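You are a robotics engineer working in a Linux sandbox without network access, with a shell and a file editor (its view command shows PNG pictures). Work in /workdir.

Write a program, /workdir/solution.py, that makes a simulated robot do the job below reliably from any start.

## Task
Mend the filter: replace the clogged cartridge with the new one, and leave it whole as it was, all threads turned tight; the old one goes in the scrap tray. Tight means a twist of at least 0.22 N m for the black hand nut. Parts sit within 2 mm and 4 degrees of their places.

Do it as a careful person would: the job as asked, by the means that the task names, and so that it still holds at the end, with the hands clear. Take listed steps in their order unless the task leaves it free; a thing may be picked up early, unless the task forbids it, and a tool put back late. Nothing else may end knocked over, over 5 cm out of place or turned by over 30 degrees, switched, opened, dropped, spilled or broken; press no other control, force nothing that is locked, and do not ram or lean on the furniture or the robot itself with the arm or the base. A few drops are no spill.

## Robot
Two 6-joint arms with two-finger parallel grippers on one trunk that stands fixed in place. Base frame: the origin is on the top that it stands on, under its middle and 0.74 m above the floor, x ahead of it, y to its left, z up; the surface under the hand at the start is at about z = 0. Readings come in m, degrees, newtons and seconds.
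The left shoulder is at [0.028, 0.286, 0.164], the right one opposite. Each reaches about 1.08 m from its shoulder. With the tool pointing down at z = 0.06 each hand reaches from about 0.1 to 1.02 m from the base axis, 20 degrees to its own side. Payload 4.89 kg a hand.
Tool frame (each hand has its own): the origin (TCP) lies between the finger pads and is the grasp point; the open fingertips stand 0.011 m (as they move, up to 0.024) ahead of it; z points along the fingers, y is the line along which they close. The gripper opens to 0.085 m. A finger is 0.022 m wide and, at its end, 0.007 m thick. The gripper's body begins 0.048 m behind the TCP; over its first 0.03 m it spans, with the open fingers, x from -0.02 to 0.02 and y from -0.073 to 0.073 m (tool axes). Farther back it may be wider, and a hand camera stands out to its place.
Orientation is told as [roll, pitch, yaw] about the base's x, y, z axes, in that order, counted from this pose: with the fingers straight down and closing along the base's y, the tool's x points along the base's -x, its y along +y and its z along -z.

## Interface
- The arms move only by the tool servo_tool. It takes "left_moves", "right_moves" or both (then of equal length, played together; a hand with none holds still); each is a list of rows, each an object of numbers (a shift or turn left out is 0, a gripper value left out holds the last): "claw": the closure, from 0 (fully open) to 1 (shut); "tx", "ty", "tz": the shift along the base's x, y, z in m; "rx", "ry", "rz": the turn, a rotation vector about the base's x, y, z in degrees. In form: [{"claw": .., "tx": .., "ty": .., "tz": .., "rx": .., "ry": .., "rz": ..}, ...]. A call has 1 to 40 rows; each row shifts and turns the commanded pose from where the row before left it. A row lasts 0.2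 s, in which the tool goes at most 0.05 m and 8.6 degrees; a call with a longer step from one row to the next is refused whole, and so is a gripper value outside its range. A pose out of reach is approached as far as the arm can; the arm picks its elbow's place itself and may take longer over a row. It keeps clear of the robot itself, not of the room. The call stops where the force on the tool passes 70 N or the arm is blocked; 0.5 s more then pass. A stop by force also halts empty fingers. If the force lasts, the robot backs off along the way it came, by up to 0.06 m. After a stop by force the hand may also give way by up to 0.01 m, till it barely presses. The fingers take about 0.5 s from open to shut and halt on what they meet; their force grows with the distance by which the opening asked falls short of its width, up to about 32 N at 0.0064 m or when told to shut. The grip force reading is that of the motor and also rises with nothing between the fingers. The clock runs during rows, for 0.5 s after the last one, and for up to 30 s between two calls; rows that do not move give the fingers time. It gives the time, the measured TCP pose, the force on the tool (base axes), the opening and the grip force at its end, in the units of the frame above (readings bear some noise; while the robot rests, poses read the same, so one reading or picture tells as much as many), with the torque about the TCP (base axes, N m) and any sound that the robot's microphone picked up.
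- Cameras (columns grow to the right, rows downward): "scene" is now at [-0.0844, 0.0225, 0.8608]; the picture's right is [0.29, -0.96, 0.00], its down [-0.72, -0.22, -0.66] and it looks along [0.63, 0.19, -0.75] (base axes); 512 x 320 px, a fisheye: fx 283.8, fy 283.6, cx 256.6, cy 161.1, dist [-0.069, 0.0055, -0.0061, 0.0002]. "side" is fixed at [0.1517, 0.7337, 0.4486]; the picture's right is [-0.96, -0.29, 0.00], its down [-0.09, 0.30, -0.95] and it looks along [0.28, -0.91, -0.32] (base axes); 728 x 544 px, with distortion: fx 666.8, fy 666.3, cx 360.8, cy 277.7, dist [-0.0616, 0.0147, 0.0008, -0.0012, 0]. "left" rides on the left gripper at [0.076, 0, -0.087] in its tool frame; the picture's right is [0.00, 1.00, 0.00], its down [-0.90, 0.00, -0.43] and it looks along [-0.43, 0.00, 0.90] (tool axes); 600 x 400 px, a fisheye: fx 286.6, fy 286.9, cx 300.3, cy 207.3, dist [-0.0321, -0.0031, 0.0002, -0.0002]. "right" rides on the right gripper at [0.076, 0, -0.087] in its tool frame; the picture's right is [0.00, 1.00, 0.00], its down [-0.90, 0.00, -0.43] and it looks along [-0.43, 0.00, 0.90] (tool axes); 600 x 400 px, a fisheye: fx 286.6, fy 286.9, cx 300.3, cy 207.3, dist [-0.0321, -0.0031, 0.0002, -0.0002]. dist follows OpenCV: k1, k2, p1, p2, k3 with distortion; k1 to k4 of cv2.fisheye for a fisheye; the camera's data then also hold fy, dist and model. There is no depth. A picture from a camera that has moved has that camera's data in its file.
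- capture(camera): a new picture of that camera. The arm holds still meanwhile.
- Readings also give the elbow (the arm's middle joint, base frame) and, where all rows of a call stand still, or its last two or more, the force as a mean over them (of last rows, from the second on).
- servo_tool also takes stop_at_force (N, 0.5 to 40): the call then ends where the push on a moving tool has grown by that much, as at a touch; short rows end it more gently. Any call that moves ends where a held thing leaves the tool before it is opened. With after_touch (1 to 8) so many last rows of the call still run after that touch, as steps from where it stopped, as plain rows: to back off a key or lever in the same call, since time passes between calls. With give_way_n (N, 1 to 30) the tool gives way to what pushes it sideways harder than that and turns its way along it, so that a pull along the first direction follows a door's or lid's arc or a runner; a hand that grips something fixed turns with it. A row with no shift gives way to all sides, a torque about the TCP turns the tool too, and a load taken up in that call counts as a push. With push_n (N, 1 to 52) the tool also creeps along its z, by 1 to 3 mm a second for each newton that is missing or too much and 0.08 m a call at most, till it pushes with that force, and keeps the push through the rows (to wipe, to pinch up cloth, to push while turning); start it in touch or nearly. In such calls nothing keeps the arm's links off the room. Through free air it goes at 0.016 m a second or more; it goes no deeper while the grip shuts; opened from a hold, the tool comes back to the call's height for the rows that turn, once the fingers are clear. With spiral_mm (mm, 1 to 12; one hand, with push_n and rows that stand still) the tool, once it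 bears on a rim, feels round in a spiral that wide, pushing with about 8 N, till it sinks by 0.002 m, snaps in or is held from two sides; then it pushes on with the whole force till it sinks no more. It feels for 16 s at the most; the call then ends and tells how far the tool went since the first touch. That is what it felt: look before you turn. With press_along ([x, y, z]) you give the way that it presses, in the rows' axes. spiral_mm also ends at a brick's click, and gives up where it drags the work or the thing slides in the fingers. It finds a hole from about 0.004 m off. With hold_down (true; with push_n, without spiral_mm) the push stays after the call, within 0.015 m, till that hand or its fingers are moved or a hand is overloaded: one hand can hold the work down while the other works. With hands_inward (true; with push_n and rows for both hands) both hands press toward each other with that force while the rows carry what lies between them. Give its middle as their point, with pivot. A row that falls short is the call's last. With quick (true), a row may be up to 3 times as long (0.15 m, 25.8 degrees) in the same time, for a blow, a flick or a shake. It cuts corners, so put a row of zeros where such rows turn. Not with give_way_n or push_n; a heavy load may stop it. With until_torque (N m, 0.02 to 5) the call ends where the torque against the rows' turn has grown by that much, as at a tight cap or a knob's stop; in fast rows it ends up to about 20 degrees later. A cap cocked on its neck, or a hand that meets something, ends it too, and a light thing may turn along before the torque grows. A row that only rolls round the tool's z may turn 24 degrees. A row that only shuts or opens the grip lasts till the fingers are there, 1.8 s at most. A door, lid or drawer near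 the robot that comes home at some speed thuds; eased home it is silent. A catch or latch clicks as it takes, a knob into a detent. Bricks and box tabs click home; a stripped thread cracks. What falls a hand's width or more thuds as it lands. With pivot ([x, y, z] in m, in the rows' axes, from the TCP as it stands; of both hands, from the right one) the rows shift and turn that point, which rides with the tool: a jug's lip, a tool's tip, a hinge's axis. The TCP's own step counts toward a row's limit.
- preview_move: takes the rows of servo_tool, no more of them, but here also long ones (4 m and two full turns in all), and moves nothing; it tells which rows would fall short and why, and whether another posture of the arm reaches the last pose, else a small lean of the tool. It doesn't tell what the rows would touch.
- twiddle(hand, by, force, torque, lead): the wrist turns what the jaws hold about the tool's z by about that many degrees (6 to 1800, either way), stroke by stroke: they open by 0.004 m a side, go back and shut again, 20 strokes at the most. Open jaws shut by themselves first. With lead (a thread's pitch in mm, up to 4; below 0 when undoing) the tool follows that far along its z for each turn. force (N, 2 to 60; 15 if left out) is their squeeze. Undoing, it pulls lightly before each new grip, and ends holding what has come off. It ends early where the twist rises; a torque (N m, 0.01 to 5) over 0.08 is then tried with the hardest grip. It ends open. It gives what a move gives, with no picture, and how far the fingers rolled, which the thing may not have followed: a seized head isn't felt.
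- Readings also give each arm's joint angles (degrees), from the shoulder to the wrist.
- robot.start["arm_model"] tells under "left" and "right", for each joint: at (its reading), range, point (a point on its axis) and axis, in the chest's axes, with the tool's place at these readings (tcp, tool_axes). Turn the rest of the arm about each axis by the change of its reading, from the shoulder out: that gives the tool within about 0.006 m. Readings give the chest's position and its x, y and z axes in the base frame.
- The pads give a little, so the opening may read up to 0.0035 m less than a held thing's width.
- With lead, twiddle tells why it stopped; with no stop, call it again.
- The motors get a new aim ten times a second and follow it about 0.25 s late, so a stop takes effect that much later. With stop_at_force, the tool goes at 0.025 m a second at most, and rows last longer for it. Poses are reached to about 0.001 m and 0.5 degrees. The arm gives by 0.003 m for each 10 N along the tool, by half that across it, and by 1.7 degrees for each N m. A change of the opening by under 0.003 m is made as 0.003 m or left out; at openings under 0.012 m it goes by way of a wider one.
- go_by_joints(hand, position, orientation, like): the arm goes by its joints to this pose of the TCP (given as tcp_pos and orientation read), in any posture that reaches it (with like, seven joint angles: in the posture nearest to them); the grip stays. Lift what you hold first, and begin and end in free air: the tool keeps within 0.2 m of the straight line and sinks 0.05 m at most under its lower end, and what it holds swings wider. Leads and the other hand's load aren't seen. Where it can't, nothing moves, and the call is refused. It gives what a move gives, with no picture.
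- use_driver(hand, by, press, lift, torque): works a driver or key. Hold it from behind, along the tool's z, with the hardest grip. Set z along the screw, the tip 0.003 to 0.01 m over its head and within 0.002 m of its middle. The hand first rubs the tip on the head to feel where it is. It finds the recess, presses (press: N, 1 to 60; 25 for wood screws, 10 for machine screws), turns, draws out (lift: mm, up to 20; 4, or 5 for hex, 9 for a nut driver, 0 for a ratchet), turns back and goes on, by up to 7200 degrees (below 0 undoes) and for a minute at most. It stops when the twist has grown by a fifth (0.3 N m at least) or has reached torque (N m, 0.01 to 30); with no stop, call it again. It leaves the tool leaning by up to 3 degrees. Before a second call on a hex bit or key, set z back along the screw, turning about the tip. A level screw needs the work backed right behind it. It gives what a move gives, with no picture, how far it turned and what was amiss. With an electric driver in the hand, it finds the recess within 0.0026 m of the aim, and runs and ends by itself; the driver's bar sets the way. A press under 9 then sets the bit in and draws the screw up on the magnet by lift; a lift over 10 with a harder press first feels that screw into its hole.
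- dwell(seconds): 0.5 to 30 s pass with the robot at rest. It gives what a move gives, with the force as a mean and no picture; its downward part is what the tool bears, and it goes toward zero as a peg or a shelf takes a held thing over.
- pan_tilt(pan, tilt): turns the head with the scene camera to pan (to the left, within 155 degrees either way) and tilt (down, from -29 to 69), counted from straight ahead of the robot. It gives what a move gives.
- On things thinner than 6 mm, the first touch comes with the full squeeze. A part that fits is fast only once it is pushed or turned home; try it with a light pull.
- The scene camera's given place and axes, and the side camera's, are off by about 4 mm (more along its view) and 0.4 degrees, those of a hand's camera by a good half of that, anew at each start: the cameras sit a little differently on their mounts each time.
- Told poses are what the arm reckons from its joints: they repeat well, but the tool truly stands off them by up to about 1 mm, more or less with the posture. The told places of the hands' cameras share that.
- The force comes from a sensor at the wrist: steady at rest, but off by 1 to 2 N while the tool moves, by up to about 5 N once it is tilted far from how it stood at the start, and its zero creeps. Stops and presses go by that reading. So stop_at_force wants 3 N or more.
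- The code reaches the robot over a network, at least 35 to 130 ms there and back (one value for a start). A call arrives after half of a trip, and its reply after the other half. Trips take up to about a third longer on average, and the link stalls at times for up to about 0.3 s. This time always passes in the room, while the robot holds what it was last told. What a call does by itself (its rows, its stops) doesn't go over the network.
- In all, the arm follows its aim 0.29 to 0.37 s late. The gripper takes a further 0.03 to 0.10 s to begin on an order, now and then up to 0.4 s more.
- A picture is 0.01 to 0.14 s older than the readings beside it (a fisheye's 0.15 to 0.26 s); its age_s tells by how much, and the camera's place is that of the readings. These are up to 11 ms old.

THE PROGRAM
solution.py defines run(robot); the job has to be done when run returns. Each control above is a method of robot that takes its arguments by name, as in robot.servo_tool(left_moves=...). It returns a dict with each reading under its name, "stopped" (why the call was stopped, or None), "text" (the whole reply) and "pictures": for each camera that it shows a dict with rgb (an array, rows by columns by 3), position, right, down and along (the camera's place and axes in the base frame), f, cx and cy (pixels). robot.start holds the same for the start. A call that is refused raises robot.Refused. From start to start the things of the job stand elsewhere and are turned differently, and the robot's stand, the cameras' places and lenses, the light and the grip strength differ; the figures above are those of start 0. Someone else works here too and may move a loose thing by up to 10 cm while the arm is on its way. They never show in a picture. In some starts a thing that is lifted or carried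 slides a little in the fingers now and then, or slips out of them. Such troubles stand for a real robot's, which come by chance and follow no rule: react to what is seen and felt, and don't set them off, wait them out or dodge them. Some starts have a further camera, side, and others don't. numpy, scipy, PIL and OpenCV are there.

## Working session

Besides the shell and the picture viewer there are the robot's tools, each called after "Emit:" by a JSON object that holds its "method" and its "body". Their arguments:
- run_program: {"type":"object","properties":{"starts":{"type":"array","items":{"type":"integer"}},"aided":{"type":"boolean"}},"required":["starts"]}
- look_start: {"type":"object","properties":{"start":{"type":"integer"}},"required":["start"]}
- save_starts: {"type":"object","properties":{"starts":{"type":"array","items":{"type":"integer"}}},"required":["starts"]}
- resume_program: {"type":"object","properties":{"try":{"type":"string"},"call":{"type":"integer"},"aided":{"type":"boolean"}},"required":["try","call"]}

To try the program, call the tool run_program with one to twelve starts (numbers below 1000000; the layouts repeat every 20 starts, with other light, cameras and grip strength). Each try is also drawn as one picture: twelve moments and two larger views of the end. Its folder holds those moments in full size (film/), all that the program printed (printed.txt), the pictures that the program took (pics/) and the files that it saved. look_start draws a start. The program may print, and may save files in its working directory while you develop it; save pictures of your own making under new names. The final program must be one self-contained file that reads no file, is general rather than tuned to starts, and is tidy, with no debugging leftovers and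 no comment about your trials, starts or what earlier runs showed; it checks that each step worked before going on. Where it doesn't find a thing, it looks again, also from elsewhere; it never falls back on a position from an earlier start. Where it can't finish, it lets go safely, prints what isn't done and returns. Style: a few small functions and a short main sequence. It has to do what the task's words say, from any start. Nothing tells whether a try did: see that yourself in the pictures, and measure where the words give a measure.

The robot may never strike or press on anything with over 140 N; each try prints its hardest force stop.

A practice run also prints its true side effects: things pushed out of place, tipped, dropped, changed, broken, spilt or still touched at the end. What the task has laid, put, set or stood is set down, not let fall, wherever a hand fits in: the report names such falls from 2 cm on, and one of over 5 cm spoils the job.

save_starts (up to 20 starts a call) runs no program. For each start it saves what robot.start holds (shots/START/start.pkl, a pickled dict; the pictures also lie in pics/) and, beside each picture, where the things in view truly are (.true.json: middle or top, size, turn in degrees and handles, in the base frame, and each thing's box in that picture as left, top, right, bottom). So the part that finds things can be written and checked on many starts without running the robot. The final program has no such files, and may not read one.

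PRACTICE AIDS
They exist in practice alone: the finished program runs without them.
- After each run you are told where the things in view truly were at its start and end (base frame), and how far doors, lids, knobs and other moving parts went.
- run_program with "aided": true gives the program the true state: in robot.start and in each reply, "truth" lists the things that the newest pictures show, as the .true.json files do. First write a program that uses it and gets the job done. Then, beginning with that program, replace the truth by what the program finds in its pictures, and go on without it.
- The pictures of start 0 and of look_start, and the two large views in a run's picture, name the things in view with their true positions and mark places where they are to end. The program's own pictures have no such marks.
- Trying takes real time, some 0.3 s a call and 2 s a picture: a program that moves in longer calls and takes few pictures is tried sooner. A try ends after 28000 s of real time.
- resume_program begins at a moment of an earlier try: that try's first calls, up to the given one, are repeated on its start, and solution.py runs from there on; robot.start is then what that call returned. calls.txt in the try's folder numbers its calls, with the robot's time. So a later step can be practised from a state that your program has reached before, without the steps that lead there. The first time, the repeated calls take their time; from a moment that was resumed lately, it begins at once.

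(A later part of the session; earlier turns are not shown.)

```bash
cd /workdir && sed -n 1,400p dev/ctl.py
```

```text
PITCH = 0.00125   # the thread's advance in one turn
THREAD = 0.0075   # how far above its seat the nut comes free
CLEAR = 0.168     # what passes at this height clears the filter's rod
TWIST = 0.3       # the torque to tighten to, with a margin over the 0.22 N m asked
PRESS = 42        # the push under which the fingertips pass that torque on
WRIST = 156       # how far the wrist rolls either way
NEAR = 0.045      # how far short of a loose part the hand stops to look
TIPS = 0.0235     # how far the nearly shut fingertips stand ahead of the TCP
ROW = ("tx", "ty", "tz", "rx", "ry", "rz")
# The hand as balls (x, y, z, radius): camera, knuckles, body and wrist about the TCP, and a finger about its pad.
HAND = np.array([[-0.08, 0, 0.105, 0.035], [0, 0.046, 0.072, 0.025], [0, -0.046, 0.072, 0.025],
                 [0, 0, 0.1, 0.045], [0, 0, 0.17, 0.045], [0, 0, 0.242, 0.065]])
FINGER = np.array([[0.006, 0.004, -0.016, 0.005], [-0.006, 0.004, -0.016, 0.005], [0, 0.009, 0.015, 0.011], [0, 0.016, 0.045, 0.02]])
# Things to keep clear of are posts (x, y, top, radius): the feet of the robot's mast and arms, the ground
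# that is hard to reach round them, and whatever stands beside the work area.
FIXTURES = [(0, 0, 0.11, 0.055), (0, 0, 0, 0.14)] + [post for side in (1, -1) for post in (
    (0.06, 0.42 * side, 0.25, 0.09), (0.06, 0.42 * side, 0, 0.23), (0.35, 0.97 * side, 0.15, 0.5))]
# The filter head as posts (to the side of its rod, top, radius): plate, collar, ports and rod.
HEAD_POSTS = ((0, 0.01, 0.08), (0, 0.04, 0.04), (0.055, 0.035, 0.02), (-0.055, 0.035, 0.02), (0, 0.155, 0.008))
# The colour, least tint, height and area of the flat things; the leaflet stands behind the others.
FLAT = {"tray": ("red", 1.2, 0.025, 0.0215), "board": ("green", 1.12, 0.01, 0.029), "leaflet": ("white", 0.8, 0, 0.05, (0.4, -0.4))}
SHOULDER = (0.085, 0.26)                  # where a parked arm's shoulder overhangs the table
OPEN_AIR = ((0.24, -0.16), (0.42, 0.16))  # where either hand moves freely
LOOKOUTS = (((0.26, 0.14), (0.26, -0.14)), ((0.42, 0.1), (0.42, -0.1)),
            ((0.34, 0.26), (0.3, 0.05)), ((0.34, -0.26), (0.3, -0.05)))


class Trouble(Exception):
    """A step did not work out."""


def wrap(angle):
    return (angle + 180) % 360 - 180


def bearing(direction):
    return np.degrees(np.arctan2(direction[1], direction[0]))


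def attitude(stance):
    """The turn of a stance, which is a tool pose as x, y, z, roll, pitch and yaw."""
    return Rotation.from_euler("xyz", stance[..., 3:], degrees=True)


def raised(stance, by):
    return stance + [0, 0, by, 0, 0, 0]


def backed(stance, by):
    return stance + np.r_[attitude(stance).apply(by * UP), 0, 0, 0]


def upright(stance):
    return stance * [1, 1, 1, 0, 0, 1]


def in_line(start, goal, turn):
    """Whether the goal lies along the tool's axis from the start, with a yaw that differs by less than the turn."""
    aside = attitude(start).inv().apply((goal - start)[:3])[:2]
    return np.hypot(*aside) < 0.015 and np.all(np.abs(goal - start)[3:] < (8, 8, turn))


def spine(part, centre, axis):
    """Points on a part's axis: its middle and one near each end."""
    return centre + np.outer((0, 0.35, -0.35), axis) * part.height


def leaning_posts(xs, ys):
    """Posts for the leaflet, of which these points were seen. It leans back from its front edge, which may go on unseen."""
    right, left = ys.min(initial=0.1), ys.max(initial=-0.1)
    for y in np.arange(min(right - 0.015, left - 0.5), max(left + 0.025, right + 0.5), 0.012):
        front = min(xs[abs(ys - y) < 0.03], default=min(xs, default=0.48))
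        for depth in np.arange(0, 0.2, 0.01):
            yield front + depth, y, 1.4 * depth, 0.005


def rows_through(stances, step, turn):
    """Rows that lead from stance to stance, no longer than step and turn, with a halt at each corner."""
    rows = []
    for start, end in zip(stances, stances[1:]):
        shift, angles = np.split(end - start, 2)
        way = np.linspace(start, end, int(max(np.linalg.norm(shift) / step, np.abs(angles).sum() / turn)) + 2)
        turns = (attitude(way[1:]) * attitude(way[:-1]).inv()).as_rotvec(degrees=True)
        rows += [dict(zip(ROW, row)) for row in np.c_[np.diff(way[:, :3], axis=0), turns].tolist()] + [{}]
    return rows[:-1]


class Bench:
    """What is known of the things on the table."""

    def __init__(self):
        self.mounted = {NUT, BELL, OLD}  # the parts that are on the rod
        self.poses = {}                  # where the head and the loose parts were last seen
        self.patches = {name: np.zeros((0, 3)) for name in FLAT}
        self.posts = FIXTURES

    def note_surroundings(self, views):
        for name, known in self.patches.items():
            self.patches[name] = known if len(known) else patch(views, *FLAT[name])
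        tray, board, leaflet = self.patches.values()
        wall = [point for point in tray[:, :2] if self.depth_in_tray(point) < 0.006]
        self.posts = np.array(FIXTURES + [(*point, 0.03, 0) for point in wall] + [(x, y, 0, 0) for x, y, _ in tray[::5]]
                              + [(*point, 0.005) for point in board[::5]] + list(leaning_posts(*leaflet.T[:2])))

    def depth_in_tray(self, point):
        tray = np.float32(self.patches["tray"][:, :2])
        return cv2.pointPolygonTest(cv2.convexHull(tray), point[:2].tolist(), True) if len(tray) else -1

    def room(self, balls, but=None):
        """How far each of these balls stays from everything on the table but one part."""
        posts = [self.posts]
        for part, (centre, axis) in self.poses.items():
            if part is HEAD:
                posts += [[*(centre + out * np.cross(UP, axis))[:2], top, radius] for out, top, radius in HEAD_POSTS]
                posts += [[*centre[:2], fitted.seat + fitted.height / 2, fitted.radius] for fitted in self.mounted]
            elif part is not but:
                posts += [[*point[:2], 2 * centre[2], part.radius] for point in spine(part, centre, axis)]
        posts = np.vstack(posts)
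        beside = np.linalg.norm(balls[:, None, :2] - posts[:, :2], axis=2) - posts[:, 3]
        return np.maximum(beside, balls[:, 2:3] - posts[:, 2]).min(axis=1) - balls[:, 3]

    def vacant(self):
        """The places where a part that is missed might be."""
        strips = np.array_split(grid(*TABLE, 0.006), 60)
        return np.vstack([strip[self.room(np.c_[lifted(strip, 0.02), 0 * strip[:, 0]]) > 0] for strip in strips])

    def free_spots(self):
        """Bare places before the robot, the roomiest first."""
        spots = grid((0.14, -0.24), (0.41, 0.25), 0.02)
        merit = np.minimum(self.room(np.c_[spots, 0 * spots]), 0.08) - 0.03 * np.linalg.norm(spots - (0.3, 0), axis=1)
        return spots[np.argsort(-merit)[:12]]


class Arm:
    def __init__(self, robot, readings, bench, name, side):
        self.robot, self.readings, self.bench, self.name, self.side = robot, readings, bench, name, side
        self.mount = np.zeros(6)  # the correction of its camera
        self.bias = np.zeros(2)   # from where this camera puts the head by its label to the rod
        self.load = None          # the part in the fingers
        self.hold = None          # that part's pose relative to the tool

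    def __getitem__(self, reading):
        return np.array(self.readings[f"{self.name}_{reading}"])

    @property
    def stance(self):
        joints, (roll, pitch, yaw) = self["joint angles"], self["orientation"]
        wound = self.side * (joints[-1] - joints[0])
        return np.r_[self["tcp_pos"], roll, pitch, wound + wrap(yaw - wound)]

    def aim(self, place, yaw=None, pitch=0, roll=0):
        """The stance at this place, with the yaw counted the way the wrist gets there; by default it rolls to its middle."""
        out = np.array(place[:2]) - (0.06, 0.42 * self.side)
        middle = bearing(out) + self.side * np.degrees(np.arcsin(min(1, 0.134 / np.linalg.norm(out))))
        return np.r_[place, roll, pitch, middle + (0 if yaw is None else wrap(yaw - middle))]

    def facing(self, place, way):
        """The stance at this place in which the camera looks that way, as nearly as the wrist allows."""
        stance = self.aim(place)
        return stance + [0, 0, 0, 0, 0, np.clip(wrap(bearing(way) - stance[5]), -WRIST, WRIST)]

    def holding(self, centre, yaw, tipped=0):
        """The stance that holds the load with its middle at this place, upright or tipped forward by so many degrees."""
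        offset, (x, y, z) = self.hold
        roll, pitch = np.degrees(y * z), tipped - np.degrees(np.arctan2(x, z))
        return self.aim(centre - attitude(np.r_[centre, roll, pitch, yaw]).apply(offset), yaw, pitch, roll)

    def balls(self, stance, width):
        """The fingers at this opening, the hand and the two joints behind it, as balls."""
        finger, turn = FINGER + [0, width / 2, 0, 0], attitude(stance)
        balls = np.r_[finger, finger * [1, -1, 1, 1], HAND]
        balls[:, :3] = stance[:3] + turn.apply(balls[:, :3])
        across = attitude(self.aim(balls[-1, :3])).apply([0, 1, 0])
        joint = balls[-1, :3] - 0.1 * unit(np.cross(across, turn.apply(UP)))
        return np.r_[balls, [[*joint, 0.07], [*(joint + 0.127 * self.side * across), 0.08]]]

    def holds(self, part):
        return abs(self["width"] - 2 * part.radius) < 0.003

    def send(self, rows, **options):
        """Play the rows, and tell whether something stopped them."""
        for first in range(0, len(rows), 40):
            self.readings.update(self.robot.servo_tool(**{f"{self.name}_moves": rows[first:first + 40]}, **options))
            if self.load and (not self.holds(self.load) or "left the tool" in str(self.readings["stopped"])):
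                raise Trouble(f"the {self.load.name} slipped out of the fingers")
            if self.readings["stopped"]:
                return True
        return False

    def move(self, *stances, step=0.03, **options):
        self.send(rows_through([self.stance, *stances], step, 8), **options)
        miss = np.abs(self.stance - stances[-1])
        if miss[:3].max() > 0.003 or miss[3:].max() > 3:
            raise Trouble(f"the {self.name} hand fell short of its aim")

    def open(self, width=0.085):
        self.send([{"claw": max(1 - float(width) / 0.085, 0)}])

    def feel(self, stance):
        """Go gently toward the stance, as far as the first touch."""
        return self.send(rows_through([self.stance, stance], 0.0025, 8), stop_at_force=4)

    def wiggle(self):
        """Rock the load on the rim that it bears on, round an ever wider cone, till it sinks in."""
        rim, lean = self.stance[2], 0.24 * np.sqrt(np.arange(101))
        for steps in np.diff(lean * np.exp(5j * np.pi * lean)).reshape(-1, 5).tolist():
            if self.stance[2] > rim - 0.002:
                self.send([{"rx": step.real, "ry": step.imag} for step in steps], push_n=2)

    def route(self, goal):
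        """The corners of a way to the goal: up, across with the hand upright, and down. A load stays low where it can."""
        start, z = self.stance, CLEAR + 0.03
        if in_line(start, goal, 10):
            back = attitude(start).apply(UP) @ (goal - start)[:3]
            return [backed(start, max(back, 0)), backed(goal, max(-back, 0))]
        if self.load:
            low = self.bench.room(np.linspace([*start[:2], 0.12, 0.1], [*goal[:2], 0.12, 0.1], 15)).min() > 0
            hang = np.abs(self.hold[1]) @ (self.load.radius, 0, self.load.height / 2) - self.hold[0][2]
            z = hang + (0.04 if low else CLEAR)
        up, over = (raised(stance, max(z - stance[2], 0)) for stance in (start, goal))
        return [upright(up), upright(over), over] if abs(over[4]) > 10 else [upright(up), over]

    def travel(self, goal):
        """Go to the goal; down among the things on the table the hand stops at a touch."""
        *way, over = self.route(goal)
        if goal[2] < min(CLEAR + 0.02, over[2] - 0.005):
            self.move(*way, over, over + (goal - over) * max(over[2] - CLEAR - 0.03, 0) / (over[2] - goal[2]))
            self.move(goal, step=0.005, stop_at_force=6)
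        else:
            self.move(*way, over, goal)

    def reaches(self, *stances):
        """Whether the hand can get to these stances in turn, with some roll to spare at the last."""
        rolled = [stances[-1] + [0, 0, 0, 0, 0, spare] for spare in (8, -8)]
        rows = list(filter(None, rows_through([self.stance, *self.route(stances[0]), *stances, *rolled], 0.1, 20)))
        return "fall short" not in self.robot.preview_move(**{f"{self.name}_moves": rows[:40]})["text"]

    def park(self):
        self.travel(self.aim([0.55, 0.36 * self.side, 0.42]))

    def look(self, rows=None):
        self.send([{}])
        return View(self.robot.capture(camera=self.name)["pictures"][self.name], self.mount, rows)

    def grip(self, part):
        self.send([{"claw": 1}])
        if not self.holds(part):
            raise Trouble(f"the fingers missed the {part.name}")

    def take(self, part, pose):
        """Grip the part in this pose; the fingers centre it between them."""
        inverse = attitude(self.stance).inv()
        self.hold = inverse.apply(pose[0] - self["tcp_pos"]) * [1, 0, 1], unit(inverse.apply(pose[1]) * [1, 0, 1])
        self.grip(part)
        self.load = part

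    def check_hold(self):
        """See whether the load has slid or tilted in the fingers; a large change has to show clearly."""
        views, frame, tcp = [self.look()], attitude(self.stance).as_matrix(), self["tcp_pos"]
        pose = tcp + frame @ self.hold[0], frame @ self.hold[1]
        centres = pose[0] + grid((-0.018, -0.024), (0.019, 0.025), 0.003) @ frame.T[::2]
        tilted = Rotation.from_rotvec(np.outer(range(-48, 49, 4), frame[:, 1]), degrees=True).apply(pose[1])

        def merit(match):
            (centre, axis), share = match
            return share - 3 * np.linalg.norm(centre - pose[0]) - 0.3 * np.cbrt(np.linalg.norm(axis - pose[1]))
        seen, share = max((refine(views, self.load, guess, (0.003, 0.001, 0.003), lean, frame)
                           for axes, lean in ((pose[1][None], 0), (tilted, (0.05, 0.01, 0.05)))
                           for guess in (pose, *candidates(views, self.load, centres, axes, 0.003))), key=merit)
        if share > 0.3:
            self.hold = (seen[0] - tcp) @ frame, seen[1] @ frame

    def land(self, centre, yaw, tipped):
        """Lower the load to this place till it touches, and tell whether it got there."""
        self.travel(raised(self.holding(centre, yaw, tipped), 0.03))
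        self.check_hold()
        stance = self.holding(centre, yaw, tipped)
        self.move(raised(stance, 0.025), step=0.005)
        self.feel(raised(stance, -0.01))
        return self.stance[2] - stance[2] < 0.015

    def back_out(self, by):
        self.send(rows_through([self.stance, backed(self.stance, by)], 0.015, 8))

    def draw_out(self):
        """Lift the load and draw it back, but first aside if it would rise against a shoulder."""
        clear = raised(self.stance, 0.03)
        centre = backed(clear, NEAR)[:3] + attitude(clear).apply(self.hold[0])
        away = centre[:2] - np.copysign(SHOULDER, (1, centre[1]))
        overlap = 0.09 + self.load.height / 2 - np.linalg.norm(away)
        self.move(clear, step=0.015)
        if overlap > 0:
            self.feel(clear + np.r_[overlap * unit(away), 0, 0, 0, 0])
        self.back_out(NEAR)

    def release(self):
        self.load = None
        self.open(self["width"] + 0.02)
        self.back_out(NEAR)
        self.open()


class Mender:
    def __init__(self, robot):
        readings, self.robot, self.bench = dict(robot.start), robot, Bench()
        self.arm, self.idle = (Arm(robot, readings, self.bench, *which) for which in (("left", 1), ("right", -1)))
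        self.poses, self.mounted, self.rod = self.bench.poses, self.bench.mounted, None
        self.mishaps = []  # the stances in which something went wrong

    # Looking

    def survey(self, lookouts):
        views = []
        for place in sorted(lookouts, key=lambda place: np.linalg.norm(place - self.arm.stance[:2])):
            with suppress(Trouble):
                self.arm.travel(self.arm.aim([*place, 0.38], 0))
            views.append(self.arm.look(rows=245))
        self.bench.note_surroundings(views)
        return views

    def guesses(self, part):
        """Where the part was last seen, then where it seems to be from one pair of lookouts after another."""
        if part in self.poses:
            yield self.poses[part]
            del self.poses[part]
        for lookouts in LOOKOUTS:
            views = self.survey(lookouts)
            yield from search(views, part, self.bench.vacant())[:3]
            if not self.mounted and part.edges is CAPS:  # it may have landed on the filter's collar
                yield from search(views, part, grid(self.rod - 0.06, self.rod + 0.06, 0.006), 0.036)[:1]

    def home_in(self, part, approach):
        """Approach the part and look, till it shows where it was expected. Gives its pose."""
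        for pose in self.guesses(part):
            for _ in range(4):
                approach(*pose)
                seen = sight([self.arm.look()], LABEL if part is HEAD else part, pose)
                if seen is None:
                    break
                shift = (seen[0] - pose[0]) * [1, 1, 0]  # a single view tells the height poorly
                pose = pose[0] + shift, seen[1]
                if np.linalg.norm(shift) < 0.002:
                    self.poses[part] = pose
                    self.mounted.discard(part)
                    return pose
        self.mounted.add(part)  # the one place left
        raise Trouble(f"the {part.name} is nowhere to be seen")

    def over_filter(self, z):
        """Bring the tool over the rod, with its camera on the label's side."""
        def approach(centre, axis):
            self.arm.travel(self.arm.facing([*centre[:2], z], -axis))
        self.rod = self.home_in(HEAD, approach)[0][:2] + self.arm.bias

    def locate(self, part):
        """The pose of a loose part, as seen from close by and not from behind the filter."""
        def approach(centre, _):
            place = np.r_[np.clip(centre[:2], *OPEN_AIR), 0.24]
            with suppress(Trouble):
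                self.arm.travel(self.arm.facing(place, centre - place + 0.02 * unit(self.poses[HEAD][0] - centre)))
        return self.home_in(part, approach)

    def calibrate(self):
        """Learn how the working arm's camera sits, by looking at the nut from three sides."""
        arm, views = self.arm, []
        self.over_filter(0.26)
        front, middle = arm.stance[5], arm.aim([*self.rod, 0])[5]
        for yaw, z in ((front, 0.26), (middle + 120, 0.26), (middle + 120, 0.2), (middle - 120, 0.26),
                       (middle - 120, 0.2), (front, 0.2)):
            arm.move(arm.aim([*self.rod, z], yaw))
            views.append(arm.look())

        def pose_of(x):
            for view in views:
                view.remount(x[2:])
            return np.r_[self.rod + x[:2], NUT.seat], UP
        x, share = fit(views, NUT, pose_of, np.repeat([0.01, 0.002, 0.004], [2, 3, 3]), (12, 6, 3, 2, 2))
        rod, head = pose_of(x)[0][:2], sight(views[::5], LABEL, self.poses.pop(HEAD))
        if share < 0.6 or head is None or np.linalg.norm(rod - head[0][:2]) > 0.002:
            raise Trouble("the views of the nut do not agree")
        arm.mount, arm.bias, self.poses[HEAD] = x[2:], rod - head[0][:2], head

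    def find_tray(self):
        """Look at the scrap tray from above. Gives its middle."""
        known = self.bench.patches["tray"]
        for place in ([known[:, :2].mean(axis=0) + (0.04, 0)] if len(known) else []) + list(sum(LOOKOUTS, ())):
            stance = self.arm.aim([*place, 0.3], 0)
            if self.arm.reaches(stance):
                self.arm.travel(stance)
                views = [self.arm.look()]
                points = patch(views, *FLAT["tray"])
                if 0.8 < len(points) * 0.004 ** 2 / FLAT["tray"][3] < 1.35:
                    self.bench.patches["tray"] = points
                    self.bench.note_surroundings(views)
                    return np.array(cv2.minAreaRect(np.float32(1000 * points[:, :2]))[0]) / 1000
        raise Trouble("the scrap tray is nowhere to be seen")

    # Choosing
```

```bash
cd /workdir && sed -n 401,900p dev/ctl.py
```

```text
    def feasible(self, part, stances, width):
        """Of these stances, those in reach that leave the hand room; first the roomiest that take little turning."""
        def room(stance):
            balls = np.vstack([self.arm.balls(backed(stance, by), width) for by in (0, NEAR)])
            return np.minimum(self.bench.room(balls, part), 0.025)

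        def merit(stance):
            strain = abs(stance[5] - self.arm.aim(stance[:3])[5]) + 2 * abs(stance[5] - self.arm.stance[5])
            return room(stance).sum() - 1e-5 * strain
        untried = [stance for stance in stances if not any(in_line(mishap, stance, 45) for mishap in self.mishaps)]
        for stance in sorted(untried, key=merit, reverse=True):
            if room(stance).min() > 0 and self.arm.reaches(backed(stance, NEAR), stance):
                yield stance

    def best_stance(self, choices, part, pose, width):
        """The best of the choices for a part in this pose, or None."""
        return next((stance for group in choices(self.arm, part, pose) for stance in self.feasible(part, group, width)), None)

    def choose(self, *wishes):
        """The best stance, with the other arm if need be."""
        stance = self.best_stance(*wishes)
        if stance is None:
            self.change_arms()
            stance = self.best_stance(*wishes)
        return stance

    def change_arms(self):
        self.arm.park()
        self.arm, self.idle = self.idle, self.arm

    # Handling

    def take_up(self, part, stance):
        """Take the loose part that was just seen, with two more looks on the way down."""
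        arm, pose = self.arm, self.poses.pop(part)
        arm.open(part.span)
        for short, slack in ((NEAR, 0.01), (0, 0.006)):
            arm.travel(backed(stance, short))
            seen = sight([arm.look()], part, pose, LIKELY)
            if seen is None or np.linalg.norm((seen[0] - pose[0])[:2]) > slack:
                raise Trouble(f"the {part.name} is no longer under the hand")
            stance, pose = stance + np.r_[seen[0] - pose[0], 0, 0, 0], seen
        reverse = part.edges is CAPS and pose[1] @ attitude(stance).apply([1, 0, 1]) < 0
        arm.take(part, (pose[0], -pose[1] if reverse else pose[1]))

    def drag(self, part, pose):
        """Roll or slide a part that leaves the fingers no room toward the open, with the fingertips on top of it."""
        def merit(shift):
            balls = np.c_[lifted(spine(part, *pose) + shift, 0), np.zeros(3)]
            return self.bench.room(balls, part).min() - 0.1 * np.linalg.norm(balls[0, :2] - (0.3, 0))
        for shift in sorted(0.03 * level_axes(360, 30), key=merit, reverse=True)[:4]:
            stance = self.choose(touches, part, (pose[0] - shift / 4, pose[1]), 0)
            arm, stroke = self.arm, np.r_[shift[:2], -0.001, 0, 0, 0]
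            if stance is not None and arm.reaches(stance + stroke):
                arm.open(0)
                arm.travel(raised(stance, 0.02))
                arm.feel(raised(stance, -0.01))
                arm.move(arm.stance + stroke, step=0.002, stop_at_force=15)
                return arm.release()
        raise Trouble(f"the {part.name} is out of reach")

    def stand_up(self, part):
        """See to it that the loose part stands upright where it can be taken from the top. Gives the stance for that."""
        for _ in range(8):
            pose = self.locate(part)
            stance = self.choose(grasps, part, pose, part.span)
            if stance is None:
                self.drag(part, pose)
            elif is_upright(pose) and not stance[4]:
                return stance
            else:
                self.take_up(part, stance)
                self.arm.draw_out()
                self.set_down(part, self.bench.free_spots())
        raise Trouble(f"the {part.name} does not stand")

    def pick(self, part):
        if part in self.mounted:
            self.take_off(part)
        else:
            self.take_up(part, self.stand_up(part))

    def touch(self, part):
        """Set the fingertips on the part, either side of the rod. Gives how far above its seat it is."""
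        arm = self.arm
        home = arm.aim([*self.rod, part.seat + part.height / 2 + TIPS], arm.stance[5])
        arm.travel(raised(home, 0.025))
        arm.open(0.0255)
        arm.feel(raised(home, -0.005))
        return arm.stance[2] - home[2]

    def probe(self, part):
        gap = self.touch(part)
        self.arm.back_out(0.025)
        self.arm.open()
        return gap

    def take_off(self, part):
        arm = self.arm
        self.over_filter(0.2)
        z = part.seat + self.probe(part)
        if z < part.seat - 0.003:
            self.mounted.remove(part)
            raise Trouble(f"the {part.name} is not on the filter")
        if part is NUT:
            z = self.unscrew(z)
        else:
            arm.travel(arm.aim([*self.rod, z + part.grip], arm.stance[5]))
        self.mounted.remove(part)
        arm.take(part, (np.r_[self.rod, z], UP))
        arm.move(raised(arm.stance, 0.025), step=0.005)

    def set_down(self, part, places, floor=0):
        """Set the held part down, as nearly upright as the grip allows, at the first of these places that will do."""
        arm = self.arm
        tipped = 90 * round((np.degrees(np.arctan2(*arm.hold[1][::2])) - 5) / 90)
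        for place in places:
            centre = np.r_[place, floor + (part.radius if tipped % 180 else part.height / 2)]
            for stance in self.feasible(part, [arm.holding(centre, yaw, tipped) for yaw in range(0, 360, 30)], 0.085):
                pose = centre, attitude(np.r_[centre, 0, tipped, stance[5]]).apply(UP)
                regrasp = self.best_stance(grasps, part, pose, part.span)
                if regrasp is not None and bool(regrasp[4]) == bool(tipped):
                    if arm.land(centre, stance[5], tipped):
                        self.poses[part] = pose
                        return arm.release()
                    break
        raise Trouble(f"there is no place for the {part.name}")

    def put_on(self, part):
        """Thread the held part onto the rod, down to where it rests, and let go."""
        arm, rest = self.arm, part.seat + (THREAD if part is NUT else 0)
        self.over_filter(CLEAR + part.height / 2 + part.grip + 0.005)
        arm.check_hold()
        home = arm.holding(np.r_[self.rod, rest], arm.stance[5])
        for _ in range(2):
            arm.move(raised(home, CLEAR - rest + part.height / 2))
        for tries_left in (3, 2, 1, 0):
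            arm.feel(raised(arm.stance, home[2] - arm.stance[2] - 0.006))
            gap = arm.stance[2] - home[2]
            on_rod_end = gap > min(0.014, part.height / 4)
            if gap < 0.003 or not tries_left:
                break
            if on_rod_end:
                arm.send([{}] * 3, push_n=8, spiral_mm=4)
            else:
                arm.wiggle()
        if on_rod_end:
            raise Trouble(f"the {part.name} does not go onto the rod")
        self.mounted.add(part)
        arm.release()

    # The nut

    def stroke(self, z, way, press, pace, **options):
        """Take the nut, its middle at z, with the wrist wound back, and turn it through the wrist's range: way 1 undoes.
        Pressing down keeps the filter from turning along. Tells whether the turn was stopped."""
        arm = self.arm
        start = arm.aim([*self.rod, z + NUT.grip]) - [0, 0, 0, 0, 0, way * WRIST]
        arm.send([{"claw": 0.3}] + [{"rz": (start[5] - arm.stance[5]) / 14}] * 14)
        arm.move(start, step=0.005, stop_at_force=6)
        arm.grip(NUT)
        arm.send([{"tz": -press}])
        return arm.send([{"rz": way * pace, "tz": way * pace * PITCH / 360}] * (2 * WRIST // pace), **options)

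    def unscrew(self, z):
        """Undo the nut, its middle at z, till a light pull lifts it. Gives the height at which it is held then."""
        arm = self.arm
        for count in range(12):
            self.stroke(min(z, NUT.seat + THREAD), 1, *((0, 24) if count else (0.004, 12)))
            z += PITCH * WRIST / 180
            if not count:
                arm.send([{"tz": 0.004}])
            if z > NUT.seat + THREAD + 0.0005:
                arm.send([{"tz": 0.003}, {}, {}])
                if arm["contact_force"][2] > -2.5:
                    return arm.stance[2] - NUT.grip
                arm.send([{"tz": -0.003}])
        raise Trouble("the nut does not come off")

    def screw_on(self):
        """Run the nut down its thread till it is snug, and let go."""
        self.over_filter(0.2)
        for count in range(12):
            z = NUT.seat + max(THREAD - count * PITCH * WRIST / 180, 0)
            if self.stroke(z, -1, 0.0015, 8, until_torque=0.12):
                return self.arm.release()
        raise Trouble("the nut does not come snug")

    # The steps

    def prepare(self):
        for arm in sorted((self.arm, self.idle), key=lambda arm: -arm.side * arm.stance[1]):
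            arm.park()
        for _ in range(2):
            self.change_arms()
            if not self.arm.mount.any():
                self.calibrate()
        self.locate(NEW)

    def remove(self, part):
        """Take the part off the filter and leave it standing, anywhere but in the tray."""
        while part in self.mounted or self.bench.depth_in_tray(self.stand_up(part)) > 0:
            self.pick(part)
            self.set_down(part, self.bench.free_spots())

    def scrap(self, part):
        if np.all(self.bench.patches["tray"][:, 1] * self.arm.side < 0):
            self.change_arms()
        if not self.is_scrapped(part):
            middle = self.find_tray()
            self.pick(part)
            self.set_down(part, [middle], 0.003)
            if not self.is_scrapped(part):
                raise Trouble(f"the {part.name} is not in the tray")

    def is_scrapped(self, part):
        if part not in self.poses:
            return False
        self.find_tray()
        return self.bench.depth_in_tray(self.locate(part)[0]) > 0.018

    def refit(self, part):
        self.pick(part)
        self.put_on(part)
        if part is NUT:
            self.screw_on()
        if abs(self.probe(part)) > 0.002:
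            raise Trouble(f"the {part.name} is not on its seat")

    def tighten(self):
        """Turn the snug nut on in small steps, till two readings have shown the twist. The fingertips press
        on its top: that holds the filter still, and the twist reads steadier than in a grip."""
        arm, twist, peak = self.arm, 0, 0
        self.over_filter(0.2)
        arm.move(arm.aim([*self.rod, 0.2]))
        self.touch(NUT)
        slack = arm["ft_torque"][2]
        arm.send([{}] * 8, push_n=PRESS)
        for _ in range(50):
            if twist >= TWIST or arm.send([{"rz": -2}]):
                break
            twist, peak = sorted([twist, peak, arm["ft_torque"][2] - slack])[1:]
        arm.back_out(0.025)
        if twist < TWIST:
            raise Trouble("the nut has not yet shown that it is tight")
        print(f"The nut took a twist of {twist:.2f} N m.")
        arm.release()

    def recover(self):
        """After a mishap, free the hand and note where its load is likely to be."""
        arm, part = self.arm, self.arm.load
        self.mishaps.append(arm.stance)
        if part:
            arm.load = None
            arm.send([{}] * 5)
            if arm.holds(part):
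                arm.load = part
                arm.check_hold()
                return self.set_down(part, self.bench.free_spots())
            if np.linalg.norm(arm.stance[:2] - self.rod) < 0.02:
                self.mounted.add(part)
        arm.release()

    def persist(self, step, *part):
        """Try a step till it has worked, and tell whether it did."""
        for attempt in range(10):
            try:
                if attempt:
                    self.recover()
                step(*part)
                return True
            except (Trouble, self.robot.Refused) as trouble:
                print(f"Setback: {trouble}.")
        return False

    def withdraw(self):
        """Lower what is still held till it rests, let go and get clear."""
        arm = self.arm
        with suppress(Trouble, self.robot.Refused):
            if arm.load:
                arm.feel(raised(arm.stance, -arm.stance[2]))
        with suppress(Trouble, self.robot.Refused):
            arm.release()
            arm.park()


def grasps(arm, part, pose):
    """Groups of stances for taking a loose part, the most useful first.
    What a hand takes at a pitch of 45 degrees or more it can set down a quarter turn nearer to upright."""
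    centre, axis = pose
    if is_lying(pose):
        for pitch, along in ((55, 0), (45, 0), (0, 0), (45, 0.17), (0, 0.3), (0, -0.3)):
            tops = (axis,) if pitch and part.edges is not CAPS else (axis, -axis)
            along = along * part.height + (0.018 if pitch else 0)
            yield [arm.aim(centre + along * top + (0.034 - part.radius) * UP, bearing(top), pitch) for top in tops]
    else:
        for pitch in (0, 35) if is_upright(pose) else (55, 45, 0):
            yield [arm.aim(centre + part.grip * UP + 0.0002 * pitch * back, bearing(back), pitch) for back in level_axes(360, 30)]


def touches(arm, part, pose):
    """Groups of stances for touching a loose part's top."""
    for point in spine(part, *pose) if is_lying(pose) else pose[:1]:
        top = point + UP * (TIPS + (part.radius if is_lying(pose) else part.height / 2))
        yield [arm.aim(top, yaw) for yaw in range(0, 360, 30)]


def run(robot):
    mender = Mender(robot)
    steps = [("find the filter", mender.prepare),
             ("take the nut off", mender.remove, NUT),
             ("take the bell off", mender.remove, BELL),
             ("put the clogged cartridge in the scrap tray", mender.scrap, OLD),
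             ("fit the new cartridge", mender.refit, NEW),
             ("put the bell back", mender.refit, BELL),
             ("screw the nut on", mender.refit, NUT),
             ("turn the nut tight", mender.tighten),
             ("make sure that the clogged cartridge is still in the tray", mender.scrap, OLD)]
    while steps and mender.persist(*steps[0][1:]):
        steps.pop(0)
    mender.withdraw()
    print(f"Not done: {'; '.join(step[0] for step in steps)}." if steps else "The filter is mended.")
```

```bash
cd /workdir && cat dev/lg.sh && cat dev/hooks.py && cat dev/drop.py && cat dev/off.py && ls runs/032_start158 && cat runs/032_start158/printed.txt | head -60
```

```text
sed -E 's/(left|right) joints allow[^|]*(\| )?//; s/hardest press of base[^|]*(\| )?//' /workdir/runs/$1/log.txt | grep -vE '^ *[0-9]+ +[0-9.]+ +[lr] [0-9]+ (\{\})? +p .* w [0-9.]+ *$' | grep -v "'claw': 0\|'rz'\|'tz': -\?0.00[14]\|'tz': 0}\| refine " | sed -E "s/\{'stop_at_force': ([0-9]+)\}/saf\1/; s/ +/ /g; s/stopped in row [0-9]+ \([a-z]+ hand\): //; s/the force on the tool changed by as much as was asked/TOUCH/; s/ T \[[^]]*\]//; s/ ax \[-?0.0 -?0.0\]//" | cut -c1-260 | awk '/preview:/{n++; if(n<=1)print; next} {if(n>1)print "   ... " n " previews"; n=0; print}'


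# ---- dev logging ----
import time, pickle, traceback
np.set_printoptions(suppress=True, precision=1, linewidth=220, floatmode='fixed')
_S = dict(depth=0, clock=0, truth={}, n=0, r={})
def _log(*a):
    if 'f' not in _S: _S['f'] = open('log.txt', 'w')
    print(f"{_S['n']:4d} {_S['clock']:6.1f}", ' ' * _S['depth'], *a, file=_S['f'], flush=True)
_N = {'nut': 'black hand nut', 'bell': 'clear filter bell', 'label': 'water filter head', 'filter head': 'water filter head'}
def _err(part, pose):
    t = _S['truth'].get(_N.get(part.name, part.name))
    if pose is None: return 'None' + (f" true {t['centre']} tilt {t['tilt']}" if t else '')
    s = f"{pose[0] * 1000} ax {np.degrees(pose[1][:2]) if pose[1][2] > .9 else (round(bearing(pose[1])), round(np.degrees(np.arcsin(pose[1][2]))))}"
    return s + (f" ERR {(pose[0] - t['centre']) * 1000} tilt {t['tilt']}" if t else '')
class _Spy:
    def __init__(s, r): s._r = r; s.start = r.start; s.Refused = r.Refused
    def __getattr__(s, k):
        def f(**kw):
            _S['n'] += 1
            r = getattr(s._r, k)(**kw)
            _S['clock'] = r.get('clock', _S['clock'])
            if k == 'capture':
                _S['truth'] = {t['name']: t for t in r.get('truth') or [] if 'centre' in t}
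            if k == 'preview_move' and 'short' in r['text']: _log('preview:', r['text'][r['text'].index('('):][:70])
            if k == 'servo_tool':
                h = 'left' if 'left_moves' in kw else 'right'; rows = kw[h + '_moves']; o = {a: b for a, b in kw.items() if 'moves' not in a}
                ex = ' | '.join(l for l in r['text'].split('\n') if not l.startswith(('left_', 'right_', 'chest', 'head pan', 'clock', 'left joints', 'right joints', 'stops so far')))
                if o or ex or (len(rows[0]) < 6 and rows != [{}]):
                    _log(h[0], len(rows), {a: round(b, 4) for a, b in rows[0].items()} if len(rows[0]) < 6 else '', o or '', 'p', np.array(r[h + '_tcp_pos']) * 1000, r[h + '_orientation'], 'F', r[h + '_contact_force'], 'T', r[h + '_ft_torque'], 'w', r[h + '_width'], ex.replace("; the commanded pose now lies on the row's line, as far along as the tool got", '')[:260])
            return r
        return f
def _trace(cls, name):
    g = getattr(cls, name)
    def f(self, *a, **k):
        _log('>', name, *[x.name for x in a if isinstance(x, Part)]); _S['depth'] += 1
        try: return g(self, *a, **k)
        except Exception as e:
            if not hasattr(e, 'told'): e.told = 1; _log('!!', repr(e), self.arm.stance * [1e3, 1e3, 1e3, 1, 1, 1], '' if isinstance(e, Trouble) else traceback.format_exc())
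            raise
        finally:
            _S['depth'] -= 1
            if name == 'calibrate': _log('mount', self.arm.mount * 1000, 'bias', (self.arm.bias * 1000).round(2).tolist())
    setattr(cls, name, f)
for _n in 'survey over_filter locate drag calibrate find_tray change_arms stand_up take_up take_off set_down put_on probe touch unscrew screw_on tighten remove scrap refit fasten recover prepare'.split():
    if hasattr(Mender, _n): _trace(Mender, _n)
_rm = resting_match
def resting_match(views, part, poses):
    p, q = _rm(views, part, poses); _log('match', part.name, f'{q:.2f}', _err(part, p)); return p, q
_se = search
def search(views, part, places, *a):
    t = time.process_time(); r = _se(views, part, places, *a); _log('search', part.name, len(r), f'{time.process_time() - t:.1f}s'); return r
_rf = refine
def refine(views, part, pose, *a, **k):
    p, q = _rf(views, part, pose, *a, **k); _S.setdefault('q', []).append(round(float(q), 2))
    if np.ndim(k.get('lean')) == 0: _log('refine', part.name, f'{q:.2f}', _err(part, p))
    return p, q
_ft = fit
def fit(views, part, pose_of, spread, spans):
    x, q = _ft(views, part, pose_of, spread, spans)
    if len(views) > 4: _log('cal share', f'{q:.2f}', _err(part, pose_of(x)))
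    return x, q
_ch = Arm.check_hold
def _check(self, *a):
    h = self.hold; _S['q'] = []; r = _ch(self, *a); R = attitude(self.stance)
    _log('hold', self.load.name, _S['q'], h[0] * 1000, np.degrees(h[1][:2]), '->', self.hold[0] * 1000, np.degrees(self.hold[1][:2]), '|', _err(self.load, (self['tcp_pos'] + R.apply(self.hold[0]), R.apply(self.hold[1]))))
    return r
Arm.check_hold = _check
_lk = Arm.look
def _look(self, *a, **k):
    v = _lk(self, *a, **k)
    _S['r'][_S['n']] = dict(cam=self.name, mount=self.mount, stance=self.stance, truth=_S['truth'], load=self.load and self.load.name, hold=self.hold, by=[f.name for f in traceback.extract_stack()[-6:-1]])
    pickle.dump(_S['r'], open('looks.pkl', 'wb')); return v
Arm.look = _look
_run = run
def run(robot):
    try: _run(_Spy(robot)); _log('END')
    except Exception as e: _log(traceback.format_exc()); print('CRASH', repr(e))
_pa = patch
def patch(views, colour, *a):
    p = _pa(views, colour, *a)
    if colour == 'white': _log('leaflet', len(p), p[:, :2].min(0) * 1000 if len(p) else '', p[:, :2].max(0) * 1000 if len(p) else '', _S['truth'].get('water filter leaflet', {}).get('centre'))
    if len(views) == 1 and colour == 'red': _log('patch', len(p) * 16e-6 / .0215, cv2.minAreaRect(np.float32(p[:, :2] * 1000))[0] if len(p) else '', _S['truth'].get('scrap tray', {}).get('centre'))
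    return p

# ---- practice only: let a carried part fall ----
_D = {}
_send = Arm.send
def _dropping(self, rows, **o):
    if 'rng' not in _D:
        _D['rng'] = np.random.default_rng(int(abs(self.robot.start['left_tcp_pos'][0] * 1e4 + self.robot.start['left_contact_force'][0] * 1e6)) + SEED)
        _D['left'] = {p: _D['rng'].uniform(0.1, 0.6 if p in (NUT, BELL) else 0.36) for p in DROPS}
    part = self.load
    if part in _D['left'] and not o:
        for i, r in enumerate(rows):
            _D['left'][part] -= np.linalg.norm([r.get(k, 0) for k in ('tx', 'ty', 'tz')])
            if _D['left'][part] < 0:
                del _D['left'][part]
                self.load = None
                _send(self, rows[:i + 1]); 
                tilt = _D['rng'].normal(0, 2, 2).clip(-5, 5).tolist()
                if self.stance[2] > 0.19 + part.height * 0.8: _send(self, [{'rx': tilt[0], 'ry': tilt[1]}] * 3)
                _send(self, [{'claw': 0}]); _send(self, [{}] * 4); _send(self, [{'tz': 0.03}, {'claw': 1}])
                _log('DROP', part.name, self.stance[:3] * 1000); print('DROP', part.name)
                self.load = part
                return _send(self, [{}])
    return _send(self, rows, **o)
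Arm.send = _dropping
DROPS = (NUT, BELL, OLD, NEW); SEED = 5
import sys,glob,json,pickle,time; sys.path.insert(0,'/workdir/dev')
exec(open('/workdir/dev/vis.py').read()+open('/workdir/dev/ctl.py').read())
from PIL import Image
np.set_printoptions(suppress=True,precision=1,linewidth=220,floatmode='fixed')
NAMES={'nut':'black hand nut','bell':'clear filter bell','label':'water filter head','filter head':'water filter head'}
def looks(run): return pickle.load(open(f'/workdir/runs/{run}/looks.pkl','rb'))
def view(run,n,rows=None):
    A=looks(run); L=A[n]; f=sorted([f for f in glob.glob(f'/workdir/runs/{run}/pics/*.png') if '/000_' not in f],key=lambda f:int(f.split('/')[-1].split('_')[0]))[list(A).index(n)]
    p=json.load(open(f[:-3]+'json')); p['rgb']=np.array(Image.open(f).convert('RGB')); p['position']=np.array(p['position'])
    return View(p,L['mount'],rows),L
def draw(v,items,box=None,sc=2):
    im=cv2.resize(v.picture['rgb'],None,fx=sc,fy=sc,interpolation=cv2.INTER_CUBIC)
    for part,pose in items:
        for colour,pts,step,seen in outline(part,*pose,v,48):
            for r,c in v.project(pts[seen]).T:
                if abs(r)<1e3 and abs(c)<1e3: cv2.circle(im,(int(round((c+.5)*sc-.5)),int(round((r+.5)*sc-.5))),1,(255,255,0) if colour=='faint' else (255,0,0),-1)
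    if box: im=im[box[1]*sc:box[3]*sc,box[0]*sc:box[2]*sc]
    return im
def sheet(ims,cols,out='/workdir/pics/m.png'):
    h=max(i.shape[0] for i in ims); w=max(i.shape[1] for i in ims)
    M=np.zeros((h*((len(ims)+cols-1)//cols),w*cols,3),np.uint8)
    for k,i in enumerate(ims): M[(k//cols)*h:(k//cols)*h+i.shape[0],(k%cols)*w:(k%cols)*w+i.shape[1]]=i
    Image.fromarray(M).save(out)
def tpose(L,part):
    t=L['truth'][NAMES.get(part.name,part.name)]; a=np.radians(t['yaw'])
    if part in (HEAD,LABEL): return np.r_[t['centre'][:2],.01],np.array([np.sin(a),-np.cos(a),0])
    return np.array(t['centre']),(UP if t['tilt']<45 else np.array([np.sin(a),-np.cos(a),0]))
calls.txt
film
film.png
log.txt
looks.pkl
pics
printed.txt
solution.py
DROP bell
Setback: the bell slipped out of the fingers.
Setback: the left hand fell short of its aim.
DROP clogged cartridge
Setback: the clogged cartridge slipped out of the fingers.
Setback: the clogged cartridge does not stand.
Setback: the scrap tray is nowhere to be seen.
Setback: the scrap tray is nowhere to be seen.
Setback: the scrap tray is nowhere to be seen.
Setback: the scrap tray is nowhere to be seen.
Setback: the scrap tray is nowhere to be seen.
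Setback: the scrap tray is nowhere to be seen.
Setback: the scrap tray is nowhere to be seen.
Setback: the scrap tray is nowhere to be seen.
Not done: put the clogged cartridge in the scrap tray; fit the new cartridge; put the bell back; screw the nut on; turn the nut tight; make sure that the clogged cartridge is still in the tray.
```

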